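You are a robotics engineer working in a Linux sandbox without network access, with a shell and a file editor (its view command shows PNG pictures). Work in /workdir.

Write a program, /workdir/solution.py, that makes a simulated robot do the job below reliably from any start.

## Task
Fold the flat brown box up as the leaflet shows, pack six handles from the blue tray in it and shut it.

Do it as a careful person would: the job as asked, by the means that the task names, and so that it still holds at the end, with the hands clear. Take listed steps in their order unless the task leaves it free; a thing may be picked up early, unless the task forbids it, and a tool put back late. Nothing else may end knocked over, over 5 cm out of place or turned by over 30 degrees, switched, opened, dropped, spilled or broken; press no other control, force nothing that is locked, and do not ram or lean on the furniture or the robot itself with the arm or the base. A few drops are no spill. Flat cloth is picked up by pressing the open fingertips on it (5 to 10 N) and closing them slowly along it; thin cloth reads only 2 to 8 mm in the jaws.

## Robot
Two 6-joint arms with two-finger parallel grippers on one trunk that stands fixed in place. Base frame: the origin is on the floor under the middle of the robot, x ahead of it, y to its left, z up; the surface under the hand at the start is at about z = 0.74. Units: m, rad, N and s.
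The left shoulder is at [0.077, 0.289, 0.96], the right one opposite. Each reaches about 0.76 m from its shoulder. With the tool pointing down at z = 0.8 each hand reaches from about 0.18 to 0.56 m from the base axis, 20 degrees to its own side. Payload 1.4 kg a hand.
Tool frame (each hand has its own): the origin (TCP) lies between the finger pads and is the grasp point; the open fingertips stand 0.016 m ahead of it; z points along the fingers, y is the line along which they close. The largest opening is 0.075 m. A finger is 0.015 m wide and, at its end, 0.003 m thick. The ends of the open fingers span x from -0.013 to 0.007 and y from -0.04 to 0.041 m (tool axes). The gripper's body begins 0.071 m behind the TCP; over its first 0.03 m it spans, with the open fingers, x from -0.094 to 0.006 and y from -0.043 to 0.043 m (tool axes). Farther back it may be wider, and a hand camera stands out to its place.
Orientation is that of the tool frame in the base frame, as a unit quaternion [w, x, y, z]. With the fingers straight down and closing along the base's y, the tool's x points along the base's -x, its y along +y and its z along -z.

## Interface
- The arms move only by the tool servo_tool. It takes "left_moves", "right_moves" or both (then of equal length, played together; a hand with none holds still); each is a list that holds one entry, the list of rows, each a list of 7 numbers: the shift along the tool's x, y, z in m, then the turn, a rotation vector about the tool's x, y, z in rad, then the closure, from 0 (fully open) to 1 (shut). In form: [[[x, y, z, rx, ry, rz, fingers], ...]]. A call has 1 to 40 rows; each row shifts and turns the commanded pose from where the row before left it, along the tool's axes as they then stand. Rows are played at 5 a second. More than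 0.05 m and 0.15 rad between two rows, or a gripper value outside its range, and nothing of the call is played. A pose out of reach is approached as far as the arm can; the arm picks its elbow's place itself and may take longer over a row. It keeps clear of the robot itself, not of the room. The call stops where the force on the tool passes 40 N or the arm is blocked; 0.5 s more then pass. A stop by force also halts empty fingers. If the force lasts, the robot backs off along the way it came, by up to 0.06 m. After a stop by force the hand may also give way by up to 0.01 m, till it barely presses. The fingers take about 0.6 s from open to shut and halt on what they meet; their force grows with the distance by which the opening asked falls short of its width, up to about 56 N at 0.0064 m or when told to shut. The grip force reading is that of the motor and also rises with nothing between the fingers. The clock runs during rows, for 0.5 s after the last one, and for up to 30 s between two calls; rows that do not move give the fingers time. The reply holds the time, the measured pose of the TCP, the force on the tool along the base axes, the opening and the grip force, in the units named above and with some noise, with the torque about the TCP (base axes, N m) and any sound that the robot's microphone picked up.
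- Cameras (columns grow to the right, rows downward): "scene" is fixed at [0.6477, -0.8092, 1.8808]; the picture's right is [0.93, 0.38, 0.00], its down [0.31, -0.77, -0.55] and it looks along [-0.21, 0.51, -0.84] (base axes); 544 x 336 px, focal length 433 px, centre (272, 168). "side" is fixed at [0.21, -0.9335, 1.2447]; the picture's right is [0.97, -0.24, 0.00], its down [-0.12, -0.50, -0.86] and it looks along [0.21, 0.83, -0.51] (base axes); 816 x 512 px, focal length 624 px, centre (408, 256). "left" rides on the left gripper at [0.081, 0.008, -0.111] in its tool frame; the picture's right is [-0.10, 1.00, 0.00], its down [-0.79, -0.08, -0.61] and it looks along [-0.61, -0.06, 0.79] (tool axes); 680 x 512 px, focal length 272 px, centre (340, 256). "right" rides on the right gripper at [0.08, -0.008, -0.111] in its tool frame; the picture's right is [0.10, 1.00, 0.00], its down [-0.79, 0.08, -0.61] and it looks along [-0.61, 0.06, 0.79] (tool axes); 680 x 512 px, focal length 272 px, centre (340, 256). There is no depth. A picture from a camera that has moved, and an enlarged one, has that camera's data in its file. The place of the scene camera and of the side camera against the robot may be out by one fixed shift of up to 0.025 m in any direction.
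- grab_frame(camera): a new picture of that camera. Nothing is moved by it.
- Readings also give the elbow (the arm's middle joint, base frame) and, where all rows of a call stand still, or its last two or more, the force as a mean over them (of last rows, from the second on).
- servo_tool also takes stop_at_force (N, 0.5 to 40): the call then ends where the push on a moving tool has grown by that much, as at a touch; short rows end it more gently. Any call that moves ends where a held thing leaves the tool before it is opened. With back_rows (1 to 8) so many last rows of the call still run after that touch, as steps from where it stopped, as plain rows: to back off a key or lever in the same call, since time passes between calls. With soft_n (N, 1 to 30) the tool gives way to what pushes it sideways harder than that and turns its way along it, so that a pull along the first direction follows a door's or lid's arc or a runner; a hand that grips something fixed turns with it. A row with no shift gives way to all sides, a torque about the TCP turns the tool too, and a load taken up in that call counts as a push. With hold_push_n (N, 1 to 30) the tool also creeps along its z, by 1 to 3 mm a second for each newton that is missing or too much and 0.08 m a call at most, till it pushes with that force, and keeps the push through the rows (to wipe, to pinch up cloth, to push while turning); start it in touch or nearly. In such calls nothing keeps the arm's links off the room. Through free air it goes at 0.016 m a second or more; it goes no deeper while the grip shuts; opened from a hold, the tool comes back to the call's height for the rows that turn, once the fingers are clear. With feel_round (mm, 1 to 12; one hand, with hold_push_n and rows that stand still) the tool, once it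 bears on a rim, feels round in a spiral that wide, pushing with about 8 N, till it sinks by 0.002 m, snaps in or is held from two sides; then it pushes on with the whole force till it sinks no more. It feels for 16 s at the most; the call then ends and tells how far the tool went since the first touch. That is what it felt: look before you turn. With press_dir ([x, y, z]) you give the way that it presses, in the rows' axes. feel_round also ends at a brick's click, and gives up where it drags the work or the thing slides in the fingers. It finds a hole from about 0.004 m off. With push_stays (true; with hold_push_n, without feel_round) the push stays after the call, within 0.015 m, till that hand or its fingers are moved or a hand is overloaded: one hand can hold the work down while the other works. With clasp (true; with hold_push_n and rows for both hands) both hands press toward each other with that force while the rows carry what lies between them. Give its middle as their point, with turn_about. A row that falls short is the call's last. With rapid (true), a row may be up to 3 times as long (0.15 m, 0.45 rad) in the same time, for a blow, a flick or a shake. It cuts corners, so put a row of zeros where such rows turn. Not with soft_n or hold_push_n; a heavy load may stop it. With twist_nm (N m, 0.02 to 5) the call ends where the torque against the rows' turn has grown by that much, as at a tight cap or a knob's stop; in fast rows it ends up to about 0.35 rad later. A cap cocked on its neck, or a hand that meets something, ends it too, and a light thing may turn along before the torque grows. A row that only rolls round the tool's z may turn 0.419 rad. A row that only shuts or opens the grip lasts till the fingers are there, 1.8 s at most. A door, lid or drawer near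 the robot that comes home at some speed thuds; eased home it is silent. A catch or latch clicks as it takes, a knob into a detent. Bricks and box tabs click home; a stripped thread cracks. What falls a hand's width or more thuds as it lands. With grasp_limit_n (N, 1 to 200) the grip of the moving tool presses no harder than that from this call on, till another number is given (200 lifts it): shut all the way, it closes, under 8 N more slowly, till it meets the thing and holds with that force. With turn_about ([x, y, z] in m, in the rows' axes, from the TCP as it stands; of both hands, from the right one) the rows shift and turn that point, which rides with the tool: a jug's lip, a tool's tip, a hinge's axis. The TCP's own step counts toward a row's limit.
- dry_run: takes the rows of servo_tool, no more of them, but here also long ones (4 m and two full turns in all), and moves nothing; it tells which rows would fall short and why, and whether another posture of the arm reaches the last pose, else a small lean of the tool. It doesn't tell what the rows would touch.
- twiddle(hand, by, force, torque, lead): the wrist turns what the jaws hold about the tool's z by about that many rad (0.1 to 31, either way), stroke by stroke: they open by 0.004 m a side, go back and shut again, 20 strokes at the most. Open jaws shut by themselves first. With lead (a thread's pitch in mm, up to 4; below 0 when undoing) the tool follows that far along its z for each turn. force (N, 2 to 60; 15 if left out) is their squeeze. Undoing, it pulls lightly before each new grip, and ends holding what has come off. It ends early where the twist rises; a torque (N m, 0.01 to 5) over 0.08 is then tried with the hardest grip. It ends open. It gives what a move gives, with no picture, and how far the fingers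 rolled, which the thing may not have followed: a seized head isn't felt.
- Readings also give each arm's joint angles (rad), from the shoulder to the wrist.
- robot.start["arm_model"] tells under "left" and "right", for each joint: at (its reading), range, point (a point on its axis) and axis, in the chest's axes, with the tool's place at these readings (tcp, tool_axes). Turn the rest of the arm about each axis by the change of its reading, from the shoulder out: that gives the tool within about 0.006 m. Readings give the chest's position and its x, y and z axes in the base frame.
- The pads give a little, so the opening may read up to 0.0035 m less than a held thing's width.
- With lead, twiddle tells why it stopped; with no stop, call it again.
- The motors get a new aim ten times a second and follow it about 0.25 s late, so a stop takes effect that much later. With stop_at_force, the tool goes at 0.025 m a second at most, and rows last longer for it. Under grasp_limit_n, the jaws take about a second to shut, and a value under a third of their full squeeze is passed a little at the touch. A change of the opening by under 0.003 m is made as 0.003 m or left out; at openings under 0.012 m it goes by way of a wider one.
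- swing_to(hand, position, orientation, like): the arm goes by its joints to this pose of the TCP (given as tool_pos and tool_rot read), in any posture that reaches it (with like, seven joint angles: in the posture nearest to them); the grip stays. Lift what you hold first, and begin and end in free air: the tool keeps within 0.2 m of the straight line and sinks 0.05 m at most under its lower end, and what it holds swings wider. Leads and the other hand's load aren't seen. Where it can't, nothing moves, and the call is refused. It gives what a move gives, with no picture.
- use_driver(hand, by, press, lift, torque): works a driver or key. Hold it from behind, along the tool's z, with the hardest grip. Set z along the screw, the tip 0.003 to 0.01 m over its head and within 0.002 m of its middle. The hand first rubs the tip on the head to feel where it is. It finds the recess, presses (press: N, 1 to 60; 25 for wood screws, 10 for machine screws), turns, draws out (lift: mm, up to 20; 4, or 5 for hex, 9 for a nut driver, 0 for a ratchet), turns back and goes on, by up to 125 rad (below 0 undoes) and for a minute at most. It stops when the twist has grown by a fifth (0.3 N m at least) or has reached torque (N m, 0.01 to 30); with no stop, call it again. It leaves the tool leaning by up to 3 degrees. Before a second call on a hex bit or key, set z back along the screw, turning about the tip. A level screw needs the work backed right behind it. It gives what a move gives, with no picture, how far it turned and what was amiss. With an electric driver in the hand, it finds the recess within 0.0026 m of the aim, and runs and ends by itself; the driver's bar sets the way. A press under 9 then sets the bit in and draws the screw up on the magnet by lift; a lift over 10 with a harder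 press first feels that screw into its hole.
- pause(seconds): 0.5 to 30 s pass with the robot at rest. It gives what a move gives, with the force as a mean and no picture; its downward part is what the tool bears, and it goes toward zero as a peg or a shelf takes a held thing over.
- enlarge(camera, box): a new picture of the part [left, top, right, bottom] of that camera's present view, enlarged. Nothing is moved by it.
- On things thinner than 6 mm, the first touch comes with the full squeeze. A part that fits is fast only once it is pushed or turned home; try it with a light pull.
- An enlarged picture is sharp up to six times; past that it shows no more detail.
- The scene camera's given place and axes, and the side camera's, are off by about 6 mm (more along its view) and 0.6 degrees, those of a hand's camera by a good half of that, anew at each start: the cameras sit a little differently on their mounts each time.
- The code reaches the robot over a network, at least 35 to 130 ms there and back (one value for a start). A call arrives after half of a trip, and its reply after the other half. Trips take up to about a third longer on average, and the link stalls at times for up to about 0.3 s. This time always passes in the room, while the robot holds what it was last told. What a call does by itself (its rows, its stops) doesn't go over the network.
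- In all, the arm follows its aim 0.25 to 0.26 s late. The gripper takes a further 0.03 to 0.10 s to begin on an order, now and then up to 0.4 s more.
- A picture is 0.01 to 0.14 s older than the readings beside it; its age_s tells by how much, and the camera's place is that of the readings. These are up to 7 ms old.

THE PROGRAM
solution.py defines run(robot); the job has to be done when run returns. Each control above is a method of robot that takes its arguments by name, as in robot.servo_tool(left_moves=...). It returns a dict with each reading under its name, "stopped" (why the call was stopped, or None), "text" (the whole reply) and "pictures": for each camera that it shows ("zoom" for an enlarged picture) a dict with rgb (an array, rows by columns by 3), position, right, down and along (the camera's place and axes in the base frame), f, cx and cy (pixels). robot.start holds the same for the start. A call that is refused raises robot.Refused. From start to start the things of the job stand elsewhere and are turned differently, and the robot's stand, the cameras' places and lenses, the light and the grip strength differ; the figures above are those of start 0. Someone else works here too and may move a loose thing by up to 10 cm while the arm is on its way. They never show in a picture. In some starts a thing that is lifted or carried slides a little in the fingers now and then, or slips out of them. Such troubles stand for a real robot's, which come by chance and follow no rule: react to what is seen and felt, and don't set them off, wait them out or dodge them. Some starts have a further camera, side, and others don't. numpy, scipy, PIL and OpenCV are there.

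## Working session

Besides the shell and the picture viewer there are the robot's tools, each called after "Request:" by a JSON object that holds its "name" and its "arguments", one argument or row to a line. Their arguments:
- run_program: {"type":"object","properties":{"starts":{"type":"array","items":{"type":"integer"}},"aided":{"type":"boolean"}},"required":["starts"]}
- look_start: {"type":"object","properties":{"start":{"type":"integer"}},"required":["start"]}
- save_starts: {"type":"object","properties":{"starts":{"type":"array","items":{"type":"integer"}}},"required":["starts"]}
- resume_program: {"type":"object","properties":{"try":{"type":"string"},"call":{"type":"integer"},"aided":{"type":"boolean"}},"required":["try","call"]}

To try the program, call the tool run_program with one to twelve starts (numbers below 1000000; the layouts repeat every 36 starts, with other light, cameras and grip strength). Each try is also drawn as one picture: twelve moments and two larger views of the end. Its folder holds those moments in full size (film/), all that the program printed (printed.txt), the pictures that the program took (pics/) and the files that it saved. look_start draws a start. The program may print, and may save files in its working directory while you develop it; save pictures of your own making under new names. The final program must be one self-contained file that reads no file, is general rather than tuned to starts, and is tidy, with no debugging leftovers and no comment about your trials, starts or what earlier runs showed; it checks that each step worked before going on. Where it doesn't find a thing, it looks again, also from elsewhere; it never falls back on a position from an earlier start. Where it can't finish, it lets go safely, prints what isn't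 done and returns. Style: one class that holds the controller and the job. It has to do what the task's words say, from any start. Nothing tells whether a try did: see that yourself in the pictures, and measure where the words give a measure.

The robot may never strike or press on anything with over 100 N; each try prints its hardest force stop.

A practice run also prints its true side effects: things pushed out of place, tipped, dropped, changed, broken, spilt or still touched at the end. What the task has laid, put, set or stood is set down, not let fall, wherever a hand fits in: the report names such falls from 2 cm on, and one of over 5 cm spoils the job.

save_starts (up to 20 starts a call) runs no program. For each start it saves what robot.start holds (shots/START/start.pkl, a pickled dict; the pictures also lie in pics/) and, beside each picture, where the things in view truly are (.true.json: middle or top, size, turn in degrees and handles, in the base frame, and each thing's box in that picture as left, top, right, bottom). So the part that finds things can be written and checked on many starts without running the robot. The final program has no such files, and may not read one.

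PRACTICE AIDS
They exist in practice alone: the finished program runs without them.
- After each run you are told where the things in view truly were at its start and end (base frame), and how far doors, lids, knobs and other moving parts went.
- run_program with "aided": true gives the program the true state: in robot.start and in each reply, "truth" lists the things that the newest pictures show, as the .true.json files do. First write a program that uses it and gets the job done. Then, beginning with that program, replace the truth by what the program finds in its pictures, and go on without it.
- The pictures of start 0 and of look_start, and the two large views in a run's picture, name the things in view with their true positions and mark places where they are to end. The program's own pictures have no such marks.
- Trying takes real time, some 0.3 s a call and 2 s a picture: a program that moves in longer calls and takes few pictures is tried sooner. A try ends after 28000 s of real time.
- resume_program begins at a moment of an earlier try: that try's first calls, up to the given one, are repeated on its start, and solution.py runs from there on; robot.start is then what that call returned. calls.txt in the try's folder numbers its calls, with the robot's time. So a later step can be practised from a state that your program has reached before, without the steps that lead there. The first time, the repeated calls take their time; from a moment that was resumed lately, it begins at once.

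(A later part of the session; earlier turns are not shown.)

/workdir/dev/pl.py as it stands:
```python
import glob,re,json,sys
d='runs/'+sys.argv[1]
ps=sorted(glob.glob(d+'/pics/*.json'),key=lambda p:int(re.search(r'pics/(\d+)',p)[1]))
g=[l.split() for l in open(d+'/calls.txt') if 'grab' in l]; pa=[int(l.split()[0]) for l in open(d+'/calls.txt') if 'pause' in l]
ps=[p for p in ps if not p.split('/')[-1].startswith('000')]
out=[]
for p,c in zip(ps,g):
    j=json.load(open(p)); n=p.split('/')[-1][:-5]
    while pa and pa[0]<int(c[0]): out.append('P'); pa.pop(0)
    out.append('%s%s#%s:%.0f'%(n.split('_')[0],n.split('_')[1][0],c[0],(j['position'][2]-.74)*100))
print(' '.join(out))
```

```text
truly, at the start (base frame, m): flat brown box middle [0.409, -0.238, 0.741], turned -158.0 degrees; handle middle [0.492, 0.142, 0.757], turned 82.0 degrees; flat brown box inside top [0.41, -0.239, 0.743], turned -158.0 degrees; handle middle [0.476, 0.072, 0.757], turned 74.0 degrees; handle middle [0.41, 0.162, 0.757], turned 75.0 degrees; handle middle [0.393, 0.092, 0.757], turned 85.0 degrees; handle middle [0.559, 0.052, 0.757], turned 81.0 degrees; handle middle [0.575, 0.123, 0.757], turned 71.0 degrees; flat brown box inner wall middle [0.351, -0.094, 0.741], turned to 0.0 degrees (shut 90.0, open 0.0); flat brown box wall top middle [0.361, -0.119, 0.741], turned to -0.0 degrees (shut 90.0, open 0.0); flat brown box front wall middle [0.371, -0.144, 0.741], turned to -0.0 degrees (shut 90.0, open 0.0); flat brown box right front ear middle [0.268, -0.184, 0.741], turned to -0.0 degrees (shut 90.0, open 0.0); blue tray middle [0.484, 0.107, 0.746], turned 77.0 degrees; flat brown box left front ear middle [0.473, -0.101, 0.741], turned to -0.0 degrees (shut 90.0, open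 0.0); flat brown box right side middle [0.307, -0.279, 0.741], turned to 0.0 degrees (shut 90.0, open 0.0); flat brown box left side middle [0.512, -0.196, 0.741], turned to 0.0 degrees (shut 90.0, open 0.0)
truly, at the end (base frame, m): flat brown box middle [0.4, -0.098, 0.741], turned 155.0 degrees; handle middle [0.422, -0.155, 0.756], turned 65.0 degrees; flat brown box inside top [0.399, -0.1, 0.743], turned 155.0 degrees; handle middle [0.452, -0.083, 0.756], turned 64.0 degrees; handle middle [0.436, -0.119, 0.756], turned 64.0 degrees; handle middle [0.358, -0.123, 0.756], turned 66.0 degrees; handle middle [0.391, -0.053, 0.756], turned 66.0 degrees; handle middle [0.373, -0.086, 0.756], turned 66.0 degrees; flat brown box back wall middle [0.367, -0.168, 0.766], turned to 87.4 degrees (shut 90.0, open 0.0); flat brown box right back ear middle [0.314, -0.139, 0.766], turned to 89.7 degrees (shut 90.0, open 0.0); flat brown box left back ear middle [0.423, -0.19, 0.766], turned to 89.7 degrees (shut 90.0, open 0.0); flat brown box lid middle [0.397, -0.105, 0.791], turned to 91.2 degrees (shut 90.0, open 0.0); flat brown box right lid wing middle [0.324, -0.066, 0.773], turned to 87.6 degrees (shut 90.0, open 0.0); flat brown box right side middle [0.322, -0.061, 0.766], turned to 89.0 degrees (shut 90.0, open 0.0); flat brown box left lid wing middle [0.473, -0.137, 0.773], turned to 87.6 degrees (shut 90.0, open 0.0); flat brown box left side middle [0.479, -0.135, 0.766], turned to 89.0 degrees (shut 90.0, open 0.0)
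truly, parts that move: flat brown box inner wall turns from 90 (shut) to 0 (open) degrees: 0 at the start, 0 to 108.6 on the way, 97.1 at the end; flat brown box wall top turns from 90 (shut) to 0 (open) degrees: -0 at the start, -0.2 to 98.6 on the way, 81.9 at the end; flat brown box front wall turns from 90 (shut) to 0 (open) degrees: -0 at the start, -0.5 to 91.2 on the way, 89.4 at the end; flat brown box right front ear turns from 90 (shut) to 0 (open) degrees: -0 at the start, -10 to 156.9 on the way, 89.6 at the end; flat brown box left front ear turns from 90 (shut) to 0 (open) degrees: -0 at the start, -12.6 to 145.7 on the way, 89.6 at the end; flat brown box right side turns from 90 (shut) to 0 (open) degrees: 0 at the start, 0 to 141.1 on the way, 89 at the end; flat brown box left side turns from 90 (shut) to 0 (open) degrees: 0 at the start, 0 to 140.6 on the way, 89 at the end; flat brown box back wall turns from 90 (shut) to 0 (open) degrees: -0 at the start, -0.5 to 90.7 on the way, 87.4 at the end
Letting go and looking again: the box is not seen as expected.
The box is folded, holds the six handles and is shut.

start 77: the program ran to its end; ended at 1303 s after 688 calls; force stops 0; side effects: none; picture: runs/125_start77/film.png
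truly, at the start (base frame, m): flat brown box middle [0.43, -0.17, 0.741], turned 180.0 degrees; handle middle [0.514, 0.127, 0.757], turned -80.0 degrees; flat brown box inside top [0.43, -0.171, 0.743], turned 180.0 degrees; handle middle [0.333, 0.162, 0.757], turned -74.0 degrees; handle middle [0.499, 0.197, 0.757], turned -70.0 degrees; handle middle [0.416, 0.179, 0.757], turned -81.0 degrees; handle middle [0.431, 0.109, 0.757], turned -73.0 degrees; handle middle [0.348, 0.091, 0.757], turned -84.0 degrees; flat brown box right front ear middle [0.32, -0.067, 0.741], turned to -0.0 degrees (shut 90.0, open 0.0); flat brown box right side middle [0.319, -0.169, 0.741], turned to 0.0 degrees (shut 90.0, open 0.0); flat brown box front wall middle [0.43, -0.069, 0.741], turned to -0.0 degrees (shut 90.0, open 0.0); flat brown box wall top middle [0.43, -0.041, 0.741], turned to -0.0 degrees (shut 90.0, open 0.0); flat brown box inner wall middle [0.43, -0.015, 0.741], turned to 0.0 degrees (shut 90.0, open 0.0); flat brown box right back ear middle [0.32, -0.27, 0.741], turned to 0.0 degrees (shut 90.0, open 0.0); flat brown box left front ear middle [0.541, -0.067, 0.741], turned to -0.0 degrees (shut 90.0, open 0.0); blue tray middle [0.423, 0.144, 0.746], turned -78.0 degrees
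truly, at the end (base frame, m): flat brown box middle [0.414, -0.111, 0.741], turned 154.0 degrees; handle middle [0.426, -0.161, 0.756], turned -114.0 degrees; flat brown box inside top [0.413, -0.113, 0.743], turned 154.0 degrees; handle middle [0.458, -0.09, 0.756], turned -114.0 degrees; handle middle [0.439, -0.126, 0.756], turned -113.0 degrees; handle middle [0.361, -0.13, 0.756], turned -114.0 degrees; handle middle [0.396, -0.061, 0.756], turned -113.0 degrees; handle middle [0.374, -0.095, 0.756], turned -114.0 degrees; flat brown box back wall middle [0.38, -0.181, 0.766], turned to 87.2 degrees (shut 90.0, open 0.0); flat brown box right back ear middle [0.328, -0.151, 0.766], turned to 89.4 degrees (shut 90.0, open 0.0); flat brown box left back ear middle [0.435, -0.203, 0.765], turned to 89.4 degrees (shut 90.0, open 0.0); blue tray middle [0.423, 0.144, 0.746], turned -78.0 degrees; flat brown box lid middle [0.411, -0.118, 0.792], turned to 90.6 degrees (shut 90.0, open 0.0); flat brown box right lid wing middle [0.338, -0.078, 0.774], turned to 87.6 degrees (shut 90.0, open 0.0); flat brown box right side middle [0.336, -0.073, 0.766], turned to 89.0 degrees (shut 90.0, open 0.0); flat brown box left lid wing middle [0.487, -0.151, 0.774], turned to 87.9 degrees (shut 90.0, open 0.0)
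truly, parts that move: flat brown box right front ear turns from 90 (shut) to 0 (open) degrees: -0 at the start, -8.3 to 156.9 on the way, 89.6 at the end; flat brown box right side turns from 90 (shut) to 0 (open) degrees: 0 at the start, 0 to 140.2 on the way, 89 at the end; flat brown box front wall turns from 90 (shut) to 0 (open) degrees: -0 at the start, -0.1 to 91.2 on the way, 89.5 at the end; flat brown box wall top turns from 90 (shut) to 0 (open) degrees: -0 at the start, -0.2 to 98.7 on the way, 81.5 at the end; flat brown box inner wall turns from 90 (shut) to 0 (open) degrees: 0 at the start, 0 to 107.7 on the way, 97.5 at the end; flat brown box right back ear turns from 90 (shut) to 0 (open) degrees: 0 at the start, -8.6 to 156.9 on the way, 89.4 at the end; flat brown box left front ear turns from 90 (shut) to 0 (open) degrees: -0 at the start, -10.2 to 144.1 on the way, 89.6 at the end; flat brown box back wall turns from 90 (shut) to 0 (open) degrees: -0 at the start, -1.6 to 90.6 on the way, 87.2 at the end
The box is folded, holds the six handles and is shut.

start 79: the program ran to its end; ended at 1449 s after 796 calls; force stops 0; side effects: none; picture: runs/125_start79/film.png
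truly, at the start (base frame, m): flat brown box middle [0.405, -0.168, 0.741], turned -167.0 degrees; handle middle [0.383, 0.147, 0.757], turned 82.0 degrees; flat brown box inside top [0.405, -0.169, 0.743], turned -167.0 degrees; handle middle [0.552, 0.128, 0.757], turned 78.0 degrees; handle middle [0.468, 0.137, 0.757], turned 89.0 degrees; handle middle [0.544, 0.056, 0.757], turned 88.0 degrees; handle middle [0.459, 0.066, 0.757], turned 81.0 degrees; handle middle [0.375, 0.076, 0.757], turned 92.0 degrees; flat brown box right front ear middle [0.274, -0.092, 0.741], turned to -0.0 degrees (shut 90.0, open 0.0); flat brown box right side middle [0.297, -0.192, 0.741], turned to -0.0 degrees (shut 90.0, open 0.0); flat brown box front wall middle [0.382, -0.069, 0.741], turned to -0.0 degrees (shut 90.0, open 0.0); flat brown box wall top middle [0.376, -0.043, 0.741], turned to -0.0 degrees (shut 90.0, open 0.0); flat brown box inner wall middle [0.37, -0.016, 0.741], turned to 0.0 degrees (shut 90.0, open 0.0); blue tray middle [0.463, 0.102, 0.746], turned 84.0 degrees; flat brown box right back ear middle [0.319, -0.29, 0.741], turned to 0.0 degrees (shut 90.0, open 0.0); flat brown box back wall middle [0.427, -0.266, 0.741], turned to -0.0 degrees (shut 90.0, open 0.0)
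truly, at the end (base frame, m): flat brown box middle [0.411, -0.107, 0.741], turned 155.0 degrees; handle middle [0.428, -0.168, 0.756], turned 64.0 degrees; flat brown box inside top [0.411, -0.108, 0.743], turned 155.0 degrees; handle middle [0.461, -0.09, 0.769], turned -30.0 degrees; handle middle [0.445, -0.126, 0.756], turned 65.0 degrees; handle middle [0.366, -0.13, 0.756], turned 64.0 degrees; handle middle [0.544, 0.057, 0.757], turned 88.0 degrees; handle middle [0.552, 0.128, 0.757], turned 78.0 degrees; flat brown box lid flap middle [0.319, -0.303, 0.882], turned to 55.2 degrees (shut 90.0, open 0.0); flat brown box right lid wing middle [0.268, -0.216, 0.827], turned to 87.5 degrees (shut 90.0, open 0.0); flat brown box lid middle [0.339, -0.261, 0.812], turned to 21.9 degrees (shut 90.0, open 0.0); flat brown box left lid wing middle [0.418, -0.287, 0.827], turned to 87.5 degrees (shut 90.0, open 0.0); flat brown box back wall middle [0.369, -0.196, 0.751], turned to 23.5 degrees (shut 90.0, open 0.0); flat brown box right back ear middle [0.326, -0.148, 0.766], turned to 88.1 degrees (shut 90.0, open 0.0); flat brown box left back ear middle [0.434, -0.198, 0.765], turned to 90.5 degrees (shut 90.0, open 0.0); flat brown box right side middle [0.333, -0.07, 0.766], turned to 89.1 degrees (shut 90.0, open 0.0)
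truly, parts that move: flat brown box right front ear turns from 90 (shut) to 0 (open) degrees: -0 at the start, -9.4 to 157.4 on the way, 89.6 at the end; flat brown box right side turns from 90 (shut) to 0 (open) degrees: -0 at the start, -0 to 140.7 on the way, 89.1 at the end; flat brown box front wall turns from 90 (shut) to 0 (open) degrees: -0 at the start, -2.3 to 91.4 on the way, 89.4 at the end; flat brown box wall top turns from 90 (shut) to 0 (open) degrees: -0 at the start, -0.2 to 98.6 on the way, 88.4 at the end; flat brown box inner wall turns from 90 (shut) to 0 (open) degrees: 0 at the start, -0.1 to 109.1 on the way, 90.7 at the end; flat brown box right back ear turns from 90 (shut) to 0 (open) degrees: 0 at the start, -9.7 to 157.4 on the way, 88.1 at the end; flat brown box back wall turns from 90 (shut) to 0 (open) degrees: -0 at the start, -0.8 to 79 on the way, 23.5 at the end; flat brown box left front ear turns from 90 (shut) to 0 (open) degrees: -0 at the start, -10.3 to 156.9 on the way, 89.6 at the end
Letting go and looking again: the box has moved.
The job is not done: not all six handles are in the box.
```

```bash
cd /workdir; cat runs/125_start42/calls.txt | cut -c1-120; ls runs/125_start42/pics | head -50; sed -n 1,174p src/d_job.py | head -5; grep -n "def inspect" -A32 src/c_ctl.py; grep -n "def calibrate" -A32 src/*.py | cut -d- -f2- | head -60; grep -n "def look" -A45 src/c_ctl.py; grep -n "def interpret" -A45 src/c_ctl.py
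```

```text
1 2.0 s servo_tool
2 4.5 s servo_tool
3 4.7 s grab_frame
4 9.7 s servo_tool
5 9.9 s grab_frame
6 14.4 s servo_tool
7 14.6 s grab_frame
8 20.7 s servo_tool
9 20.8 s grab_frame
10 24.3 s servo_tool
11 28.7 s servo_tool
12 28.9 s grab_frame
13 34.2 s servo_tool
14 37.1 s servo_tool
15 37.2 s grab_frame
16 40.3 s servo_tool
17 44.5 s servo_tool
18 44.6 s grab_frame
19 49.7 s servo_tool
20 52.6 s servo_tool
21 52.7 s grab_frame
22 55.7 s servo_tool
23 60.0 s servo_tool
24 60.1 s grab_frame
25 61.6 s servo_tool
26 63.1 s servo_tool
27 66.6 s servo_tool
28 69.4 s servo_tool
29 69.6 s grab_frame
30 72.6 s servo_tool
000_left.json
000_left.png
000_right.json
000_right.png
000_scene.json
000_scene.png
000_side.json
000_side.png
003_right.json
003_right.png
006_right.json
006_right.png
008_right.json
008_right.png
011_right.json
011_right.png
015_left.json
015_left.png
019_right.json
019_right.png
023_left.json
023_left.png
027_right.json
027_right.png
031_left.json
031_left.png
038_right.json
038_right.png

    # ------------------------------------------------------------ where the fingers go

    @staticmethod
    def crease(name, along=0.0):
446:    def inspect(self, hinges):
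447-        """Looks for the box from high above with each hand that can, and from elsewhere if it is not found."""
448-        for shift in ((0, 0, 0), (20, -90, 0), (50, 80, 0)):
449-            views = [self.view_from(hand, np.add(point, shift), *lean) for hand, point, *lean in VANTAGES
450-                     if hand == 'right' or hand in self.calibrated]
451-            self.doubt(6, 3)
452-            try:
453-                return self.accept(views, self.search(views, hinges))
454-            except Lost:
455-                hinges = [name for name in HINGES if name in hinges or self.angles[name] > 5]
456-        raise Unfinished('the box is not found')
457-
458-    def overlook(self, hand, x, y, pitch):
459-        """A picture from high above, and the camera's pose."""
460-        self.travel(hand, eased(hand, pose([x, y, TABLE + 0.22], rot([0, -rad(pitch), 0]) @ axes(-UP, [-1, 0, 0]))), FULL_WIDTH)
461-        view = self.picture(hand)
462-        return view, self.cameras([view])[0]
463-
464-    def survey(self):
465-        """Maps how far each spot of the table is from the things that stand on it, and finds the table's near edge."""
466-        seen = {key: np.zeros(MAP.shape[:2], bool) for key in ('brown', 'blue', 'wood')}
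467-        base = move(self.B, mm(*itertools.product((-60, -30, 0, 30, 60), (-50, -25, 0, 25), (3,))))
468-        self.park('left')
469-        for hand, x, y, pitch in (('right', 0.42, -0.38, 22), ('right', 0.32, -0.22, 0), ('right', 0.42, -0.2, 22), ('left', 0.40, 0.08, 12)):
470-            view, C = self.overlook(hand, x, y, pitch)
471-            card = pixels(view, C, base)
472-            card = sample(view['warmth'], card)[sample(view['brown'], card, 0) > 0]
473-            view['wood'] = view['warmth'] > (0.85 * np.median(card) if len(card) > 5 else np.inf)
474-            for key in seen:
475-                seen[key] |= sample(view[key], pixels(view, C, MAP), 0) > 0
476-        self.park('left')
477-        xs, ys = MAP[:, 0, 0], MAP[0, :, 1]
478-        if self.table_edge is None:
src/c_ctl.py:487:    def calibrate(self, hand, *views):
488-        """Looks at the blank from several sides, which tells an arm's errors."""
489-        self.park(HANDS[hand == 'left'])
490-        for point, z, x in views:
491-            self.approach(hand, pose(mm(*point), axes(z, x)), FULL_WIDTH)
492-            self.look(hand, reaches=ROUGH)
493-        self.calibrated.add(hand)
424:    def look(self, hand, hinges=(), reaches=CLOSE):
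425-        """Corrects the box's place and its hinges' angles by a picture from where the hand is."""
426-        views, before = [self.picture(hand)], self.state[-3:].copy()
427-        self.accept(views, self.interpret(views, before, hinges, reaches))
428-        if norm((self.state[-3:] - before) * [1, 1, 0.15]) > 0.03 and reaches == CLOSE:
429-            raise Lost('the box has moved')
430-
431-    def view_from(self, hand, point, heading, pitch):
432-        """A picture with the fingertips at a point (box frame, mm), leaning toward a heading."""
433-        self.park(HANDS[hand == 'left'])
434-        self.approach(hand, pose(mm(*point), rot(UP * rad(heading)) @ rot([0, -rad(pitch), 0]) @ axes(-UP, [-1, 0, 0])), FULL_WIDTH)
435-        return self.picture(hand)
436-
437-    def search(self, views, hinges):
438-        """The best fit from where the box was last and from wherever else the pictures show much card."""
439-        last = self.state[-3:]
440-        fits = [self.interpret(views, last, hinges, ROUGH)]
441-        if fits[0]['share'] < 0.8 or fits[0]['good'] < 100:
442-            places = scan_places(list(zip(views, self.cameras(views))), self.card(), last[2])
443-            fits += [self.interpret(views, place, hinges, ROUGH) for place in places]
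444-        return max(fits, key=lambda found: found['score'] - norm((found['state'][-3:] - last) * [60, 60, 15]))
445-
446-    def inspect(self, hinges):
447-        """Looks for the box from high above with each hand that can, and from elsewhere if it is not found."""
448-        for shift in ((0, 0, 0), (20, -90, 0), (50, 80, 0)):
449-            views = [self.view_from(hand, np.add(point, shift), *lean) for hand, point, *lean in VANTAGES
450-                     if hand == 'right' or hand in self.calibrated]
451-            self.doubt(6, 3)
452-            try:
453-                return self.accept(views, self.search(views, hinges))
454-            except Lost:
455-                hinges = [name for name in HINGES if name in hinges or self.angles[name] > 5]
456-        raise Unfinished('the box is not found')
457-
458-    def overlook(self, hand, x, y, pitch):
459-        """A picture from high above, and the camera's pose."""
460-        self.travel(hand, eased(hand, pose([x, y, TABLE + 0.22], rot([0, -rad(pitch), 0]) @ axes(-UP, [-1, 0, 0]))), FULL_WIDTH)
461-        view = self.picture(hand)
462-        return view, self.cameras([view])[0]
463-
464-    def survey(self):
465-        """Maps how far each spot of the table is from the things that stand on it, and finds the table's near edge."""
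466-        seen = {key: np.zeros(MAP.shape[:2], bool) for key in ('brown', 'blue', 'wood')}
467-        base = move(self.B, mm(*itertools.product((-60, -30, 0, 30, 60), (-50, -25, 0, 25), (3,))))
468-        self.park('left')
469-        for hand, x, y, pitch in (('right', 0.42, -0.38, 22), ('right', 0.32, -0.22, 0), ('right', 0.42, -0.2, 22), ('left', 0.40, 0.08, 12)):
398:    def interpret(self, views, start, hinges, reaches):
399-        """The state of the box that explains the pictures best, near this place and with any angles of these hinges."""
400-        best, score = self.fit(views, start, self.angles, hinges, reaches), lambda found: found['score']
401-        for _ in range(3):
402-            shots, place = best['shots'], best['state'][-3:]
403-            angles = scan_hinges(shots, place_pose(place), best['angles'], hinges)
404-            guesses = [(start, angles)] * (angles != best['angles'])
405-            if best['share'] < 0.85:
406-                near = [place + A(step) * [0.007, 0.007, rad(3)] for step in itertools.product((0, -1, 1, -2, 2), repeat=3)]
407-                near.sort(key=lambda tried: 300 * norm((tried - place) * [1, 1, 0.1])
408-                          - sum(area_score(*shot, place_pose(tried), angles) for shot in shots))
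409-                guesses += [(tried, known) for tried in near[:3] for known in [self.angles] + [angles] * bool(hinges)]
410-            other = max([best] + [self.fit(views, *guess, hinges, reaches) for guess in guesses], key=score)
411-            if score(other) < score(best) + 2:
412-                break
413-            best = other
414-        return best
415-
416-    def accept(self, views, found):
417-        """Takes over a fit, if enough of the box's edges are where it puts them."""
418-        self.note('seen', None, views, found['hinges'], found)
419-        if found['share'] < 0.5 or found['good'] < 25:
420-            raise Lost('the box is not seen as expected')
421-        self.local.update({view['hand']: found['state'][6 * k:6 * k + 6] for k, view in enumerate(views)})
422-        self.state, self.cover, self.angles = found['state'][-21:], found['cover'][-21:, -21:], found['angles']
423-
424-    def look(self, hand, hinges=(), reaches=CLOSE):
425-        """Corrects the box's place and its hinges' angles by a picture from where the hand is."""
426-        views, before = [self.picture(hand)], self.state[-3:].copy()
427-        self.accept(views, self.interpret(views, before, hinges, reaches))
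428-        if norm((self.state[-3:] - before) * [1, 1, 0.15]) > 0.03 and reaches == CLOSE:
429-            raise Lost('the box has moved')
430-
431-    def view_from(self, hand, point, heading, pitch):
432-        """A picture with the fingertips at a point (box frame, mm), leaning toward a heading."""
433-        self.park(HANDS[hand == 'left'])
434-        self.approach(hand, pose(mm(*point), rot(UP * rad(heading)) @ rot([0, -rad(pitch), 0]) @ axes(-UP, [-1, 0, 0])), FULL_WIDTH)
435-        return self.picture(hand)
436-
437-    def search(self, views, hinges):
438-        """The best fit from where the box was last and from wherever else the pictures show much card."""
439-        last = self.state[-3:]
440-        fits = [self.interpret(views, last, hinges, ROUGH)]
441-        if fits[0]['share'] < 0.8 or fits[0]['good'] < 100:
442-            places = scan_places(list(zip(views, self.cameras(views))), self.card(), last[2])
443-            fits += [self.interpret(views, place, hinges, ROUGH) for place in places]
```

```bash
cd /workdir; sed -n 555,712p src/d_job.py; python3 dev/pl.py 125_start79 | tail -32
```

```text
    def tuck_flap(self, stance, side):
        """The left hand bends the flap in, which pushes the box against the right hand, and both lower the lid."""
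        start, rest, slid = self.lid_angle() - 90, self.angles['flap'], -self.yielded(stance, 66)
        self.state[-3:-1] -= self.B[:2, 1] * slid
        ahead = slid - 0.048 * np.cos(rad(self.angles['back']))
        self.settle('left', self.on_flap(side, start, rest, 25, 16, ahead)[0])
        self.note('st', 'left')
        shift = 0
        for lid, flap in (*[(66, flap) for flap in np.arange(rest + 2, 100, 13)], *TUCKING):
            left = np.interp(flap - rest, (2, 41), (1, 0))
            length = np.interp(lid, (66, 72), (25, 17))
            tip, at, _ = self.on_flap(side, lid + (start - 66) * left, flap, length, 0, shift + (ahead - shift) * left)
            force = min(0.15 * (flap - rest), 6.5) * unit(mm(0, -76.5, 49.6) - at) - 0.8 * UP
            self.follow('left', tip, at, 0, force, 3)
            self.lower_lid(stance, lid + 3 * (flap > 100), 0.8 - 0.9 * force[1] * (1 - left), 2 + (flap > 100))
            shift = self.yielded(stance, lid + 3 * (flap > 100))
            self.note('st', 'left', round(lid), round(flap), round(shift * 1000))
        self.note('save')
        self.lower_lid(stance, 80, 4.5, 3.5)
        self.go('left', self.aim('left', self.tip('left') @ pose(mm(0, 0, -4))), rest=1)
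        self.lower_lid(stance, 82, 2, 4.5)
        self.go('left', *[self.aim('left', self.on_rim(side, x, z, -55)) for x, z in ((10, 66), (30, 100))], rest=1)
        self.note('st', 'right')
        for step in ((86, 2, 5), (89, 2, 5.5), (90, 2, 5.5)):
            self.lower_lid(stance, *step)
            self.note('st', 'right')
        self.note('save')
        self.go('right', self.aim('right', self.tip('right')), self.aim('right', pose(mm(0, -6, 8)) @ self.tip('right')))
        self.note('st', 'right')
        self.lift_off('right', 140)
        self.angles.update(back=88, lid=92, flap=87)
        self.inspect(LID)
        self.note('off', 'right')

    def press_lid(self):
        """Presses the lid home, where its flap has not gone all the way in."""
        pressing = self.reach('left', 'front', (0,), (0, -12, 12, -22, 22), ((-24, 59, -25), (-24, 100, -25)),
                              card=self.card(NAMES), force=(0, 0, -1), loaded=slice(1))
        self.pin(pressing, self.choose(pressing))
        self.unpin()
        self.inspect(LID)
        self.note('off', 'left')

    # ------------------------------------------------------------ the handles

    def over_handle(self, centre, heading, pitch):
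        """The tip pose (box frame) that holds a handle at this place and heading (base frame)."""
        R = rot(UP * heading) @ rot([0, -rad(pitch), 0]) @ axes(-UP, [-1, 0, 0])
        return inv(self.B) @ pose(centre, R) @ pose([0, 0, 0.004])

    def pick_reach(self, hand, handle):
        ways = [(handle[3] + np.pi * k, turn, pitch) for k in (-1, 0, 1) for turn in (0, -12, 12) for pitch in (0, 12, 24, 35, 43)]
        tip = lambda way: self.over_handle(handle[:3], way[0] + rad(way[1]), way[2])
        across = 4 * max(0, 0.25 - abs(handle[1] - PARK[HANDS[hand == 'left']][1, 3]))
        return Reach(hand, ways, lambda way: [tip(way), raised(tip(way), 55)], lambda way: way[2] / 400 + abs(way[1]) / 300 + across, self.card())

    def put_reach(self, hand, slot, pitches):
        tip = lambda pitch: self.over_handle(move(self.B, mm(*slot, 17.5)), self.state[-1], pitch)
        return Reach(hand, pitches, lambda pitch: [tip(pitch), raised(tip(pitch), 60)], lambda pitch: abs(pitch - pitches[0]) / 200, self.card())

    def in_box(self, handle):
        return (abs(move(inv(self.B), handle[:3])[:2]) < [0.088, 0.078]).all()

    def plan_handle(self, handle, slot):
        """The hand that suits a handle and its place best, how it takes it, and its pitch when laying it down."""
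        plans = []
        for hand in HANDS:
            reach = self.pick_reach(hand, handle)
            for pitch in (0, 12, 24, 35, 43):
                take = self.rate(reach._replace(options=[way for way in reach.options if way[2] == pitch]), 0)[0]
                put = self.rate(self.put_reach(hand, slot, [p for p in (pitch, pitch - 12, pitch + 12) if p == pitch or -1 < p < 37]), 0)[0]
                plans.append((take.worth + put.worth, hand, take.option, put.option))
        self.note('plan', None, np.round(handle, 3), slot, max(plans))
        return max(plans)[1:]

    def set_down(self, hand, tip):
        self.settle(hand, raised(tip, 34))
        self.go(hand, *[self.aim(hand, raised(tip, z)) for z in (24, 15, 8, 4, 0, -3)], rest=1)
        self.note('put', hand)

    def pack_handle(self, handle, slot):
        """Takes a handle and lays it down at its place in the box, or back where it was if it doesn't get there."""
        hand, way, pitch = self.plan_handle(handle, slot)
        self.chosen = [(hand, way), (hand, pitch)]
        self.park(HANDS[hand == 'left'], 0.09)
        grasp = lambda: self.over_handle(handle[:3], way[0] + rad(way[1]), way[2])
        self.approach(hand, raised(grasp(), 28) @ pose(mm(0, 0, -45)), 60)
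        view = self.picture(hand)
        near = min(find_handles(view, *self.cameras([view])), key=lambda found: norm(found[:2] - handle[:2]), default=None)
        if near is None or norm(near[:2] - handle[:2]) > 0.045:
            return self.loose.clear()
        turn = (near[3] - handle[3] + np.pi / 2) % np.pi - np.pi / 2
        if abs(turn) > 0.6 or norm(near[:2] - handle[:2]) > 0.025:
            return self.loose.insert(0, near)
        handle, way = near, (way[0] + turn, *way[1:])
        self.grip(hand, 38 if self.in_box(handle) else 56)
        self.settle(hand, raised(grasp(), 26))
        self.settle(hand, grasp())
        self.grip(hand, 0, grasp_limit_n=25)
        self.note('took', hand)
        holding, lay = lambda: 21 < self.gap(hand) < 34, self.put_reach(hand, slot, [pitch]).poses
        try:
            if holding():
                self.lift_off(hand, 30)
                self.approach(hand, lay(pitch)[1], 0, TABLE + 0.085)
                self.look(hand)
            if holding():
                self.set_down(hand, lay(pitch)[0])
            else:
                self.loose.clear()
        except Lost:
            if holding():
                self.approach(hand, raised(grasp(), 55), 0, TABLE + 0.085)
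                self.set_down(hand, grasp())
            raise
        finally:
            self.grip(hand, max(34, self.gap(hand) + 7), rest=1)
            self.lift_off(hand, 60)

    def count_handles(self):
        """Looks into the box: which places in it are empty, and which handles lie askew in it."""
        def misplaced(handle, slot):
            turn = (handle[3] - self.state[-1] + np.pi / 2) % np.pi - np.pi / 2
            return max(*abs(move(inv(self.B), handle[:3])[:2] - mm(*slot)) / [0.015, 0.008], abs(turn) / 0.4)

        view = self.view_from('right', (30, 0, 150), 0, 0)
        self.doubt(2, 1)
        self.accept([view], self.interpret([view], self.state[-3:], (), CLOSE))
        inside = [handle for handle in find_handles(view, *self.cameras([view])) if self.in_box(handle)]
        self.note('inside', None, *[np.round([*move(inv(self.B), h[:3])[:2] * 1000, deg(h[3] - self.state[-1])]) for h in inside])
        leeway = 1.8 if len(inside) >= 6 else 1
        self.empty = [slot for slot in SLOTS if all(misplaced(handle, slot) > leeway for handle in inside)]
        self.askew = [handle for handle in inside if all(misplaced(handle, slot) > leeway for slot in SLOTS)]

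    def search_handles(self):
        """The handles outside the box, those in the tray first, from the first view that shows any."""
        for hand, x, y, pitch in (('left', 0.42, 0.14, 15), ('left', 0.31, 0.14, 0), ('left', 0.44, 0.3, 20), ('right', 0.42, -0.25, 15),
                                  ('right', 0.3, -0.2, 0), ('left', 0.44, -0.02, 25)):
            self.park(HANDS[hand == 'left'])
            view, C = self.overlook(hand, x, y, pitch)
            around = lambda handle: pixels(view, C, handle[:3] + mm(*itertools.product((-30, 0, 30), (-30, 0, 30), (-15,))))
            found = [handle for handle in find_handles(view, C) if not self.in_box(handle) and handle[0] < 0.75 and abs(handle[1]) < 0.6]
            if found:
                return sorted(found, key=lambda handle: handle[0] + (sample(view['blue'], around(handle), 0).sum() < 2))
        raise Unfinished('no further handle is found')

    def pack_next(self):
        self.count_handles()
        if self.empty:
            self.arrange(LID_STATION)
            self.loose = self.loose or ([] if self.askew else self.search_handles())
            self.pack_handle(self.askew[0] if self.askew else self.loose.pop(0), self.empty[0])

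    # ------------------------------------------------------------ the job

    def repeat(self, failure, tries, done, hinges, step, *arguments):
        """Does a step until it shows as done; where the box is not as expected, lets go and looks for it first."""
        while not done():
003r#3:31 006r#5:26 008r#7:22 011r#9:24 015l#12:23 017l#14:18 021r#17:29 023r#19:33 026r#21:29 028l#23:31 032r#26:17 041r#33:18 045l#36:18 050r#40:19 055r#44:17 P 073r#58:24 075r#60:29 078r#62:33 080r#64:29 082l#66:31 087r#69:20 100r#81:20 103r#83:17 110r#89:18 112r#91:17 119r#97:18 123l#100:15 129r#105:17 134r#110:16 P 150r#124:22 154l#127:18 159r#132:20 P 174r#145:20 181r#151:31 185l#154:29 188r#157:29 190r#159:33 192r#161:29 194l#163:31 198r#166:21 212r#179:20 215l#182:19 220r#186:20 P 232r#197:19 236l#200:17 240r#204:18 P 254r#217:19 258l#220:16 264r#226:20 P 278r#239:19 281l#242:13 287r#247:18 P 302r#261:16 304r#263:29 306r#265:33 308r#267:29 310l#269:31 314r#272:21 319l#277:13 335l#293:19 339r#296:29 341r#298:33 343r#300:29 345l#302:31 348r#305:21 362r#318:20 364r#320:17 371l#327:15 414l#368:17 417r#371:29 419r#373:33 421r#375:29 423l#377:31 427r#380:21 439r#392:20 441r#394:16 443l#396:17 P 481r#432:31 484l#435:29 488l#439:16 494r#444:28 P 506r#456:25 510l#459:15 515r#464:29 P 529r#478:28 533l#481:15 538r#486:31 P 551r#499:30 555l#502:17 560r#507:26 P 573r#520:28 575r#522:28 579l#525:31 582l#528:14 590l#536:14 597r#543:28 600l#546:17 611l#556:16 616r#561:28 619l#564:31 622l#567:17 631l#576:16 640r#584:28 643l#587:14 651l#595:14 660r#604:28 663l#607:17 673l#616:16 680r#623:28 683r#626:19 694r#637:18 703r#646:28 705r#648:29 707r#650:33 709r#652:29 712l#654:31 715r#657:21 728r#670:20 731r#673:22 734r#676:28 737r#679:20 748r#690:18 758r#699:28 760r#701:29 762r#703:33 764r#705:29 766l#707:31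 769r#710:21 780r#721:20 783r#724:22 786r#727:28 789r#730:22 792r#733:28 795r#736:22 798r#739:28 802r#742:22 805r#745:28 808r#748:22 811r#751:28 814r#754:22 817r#757:28 820r#760:22 823r#763:28 826r#766:22 829r#769:28 832r#772:22 836r#775:28 839r#778:20 848r#787:18
```

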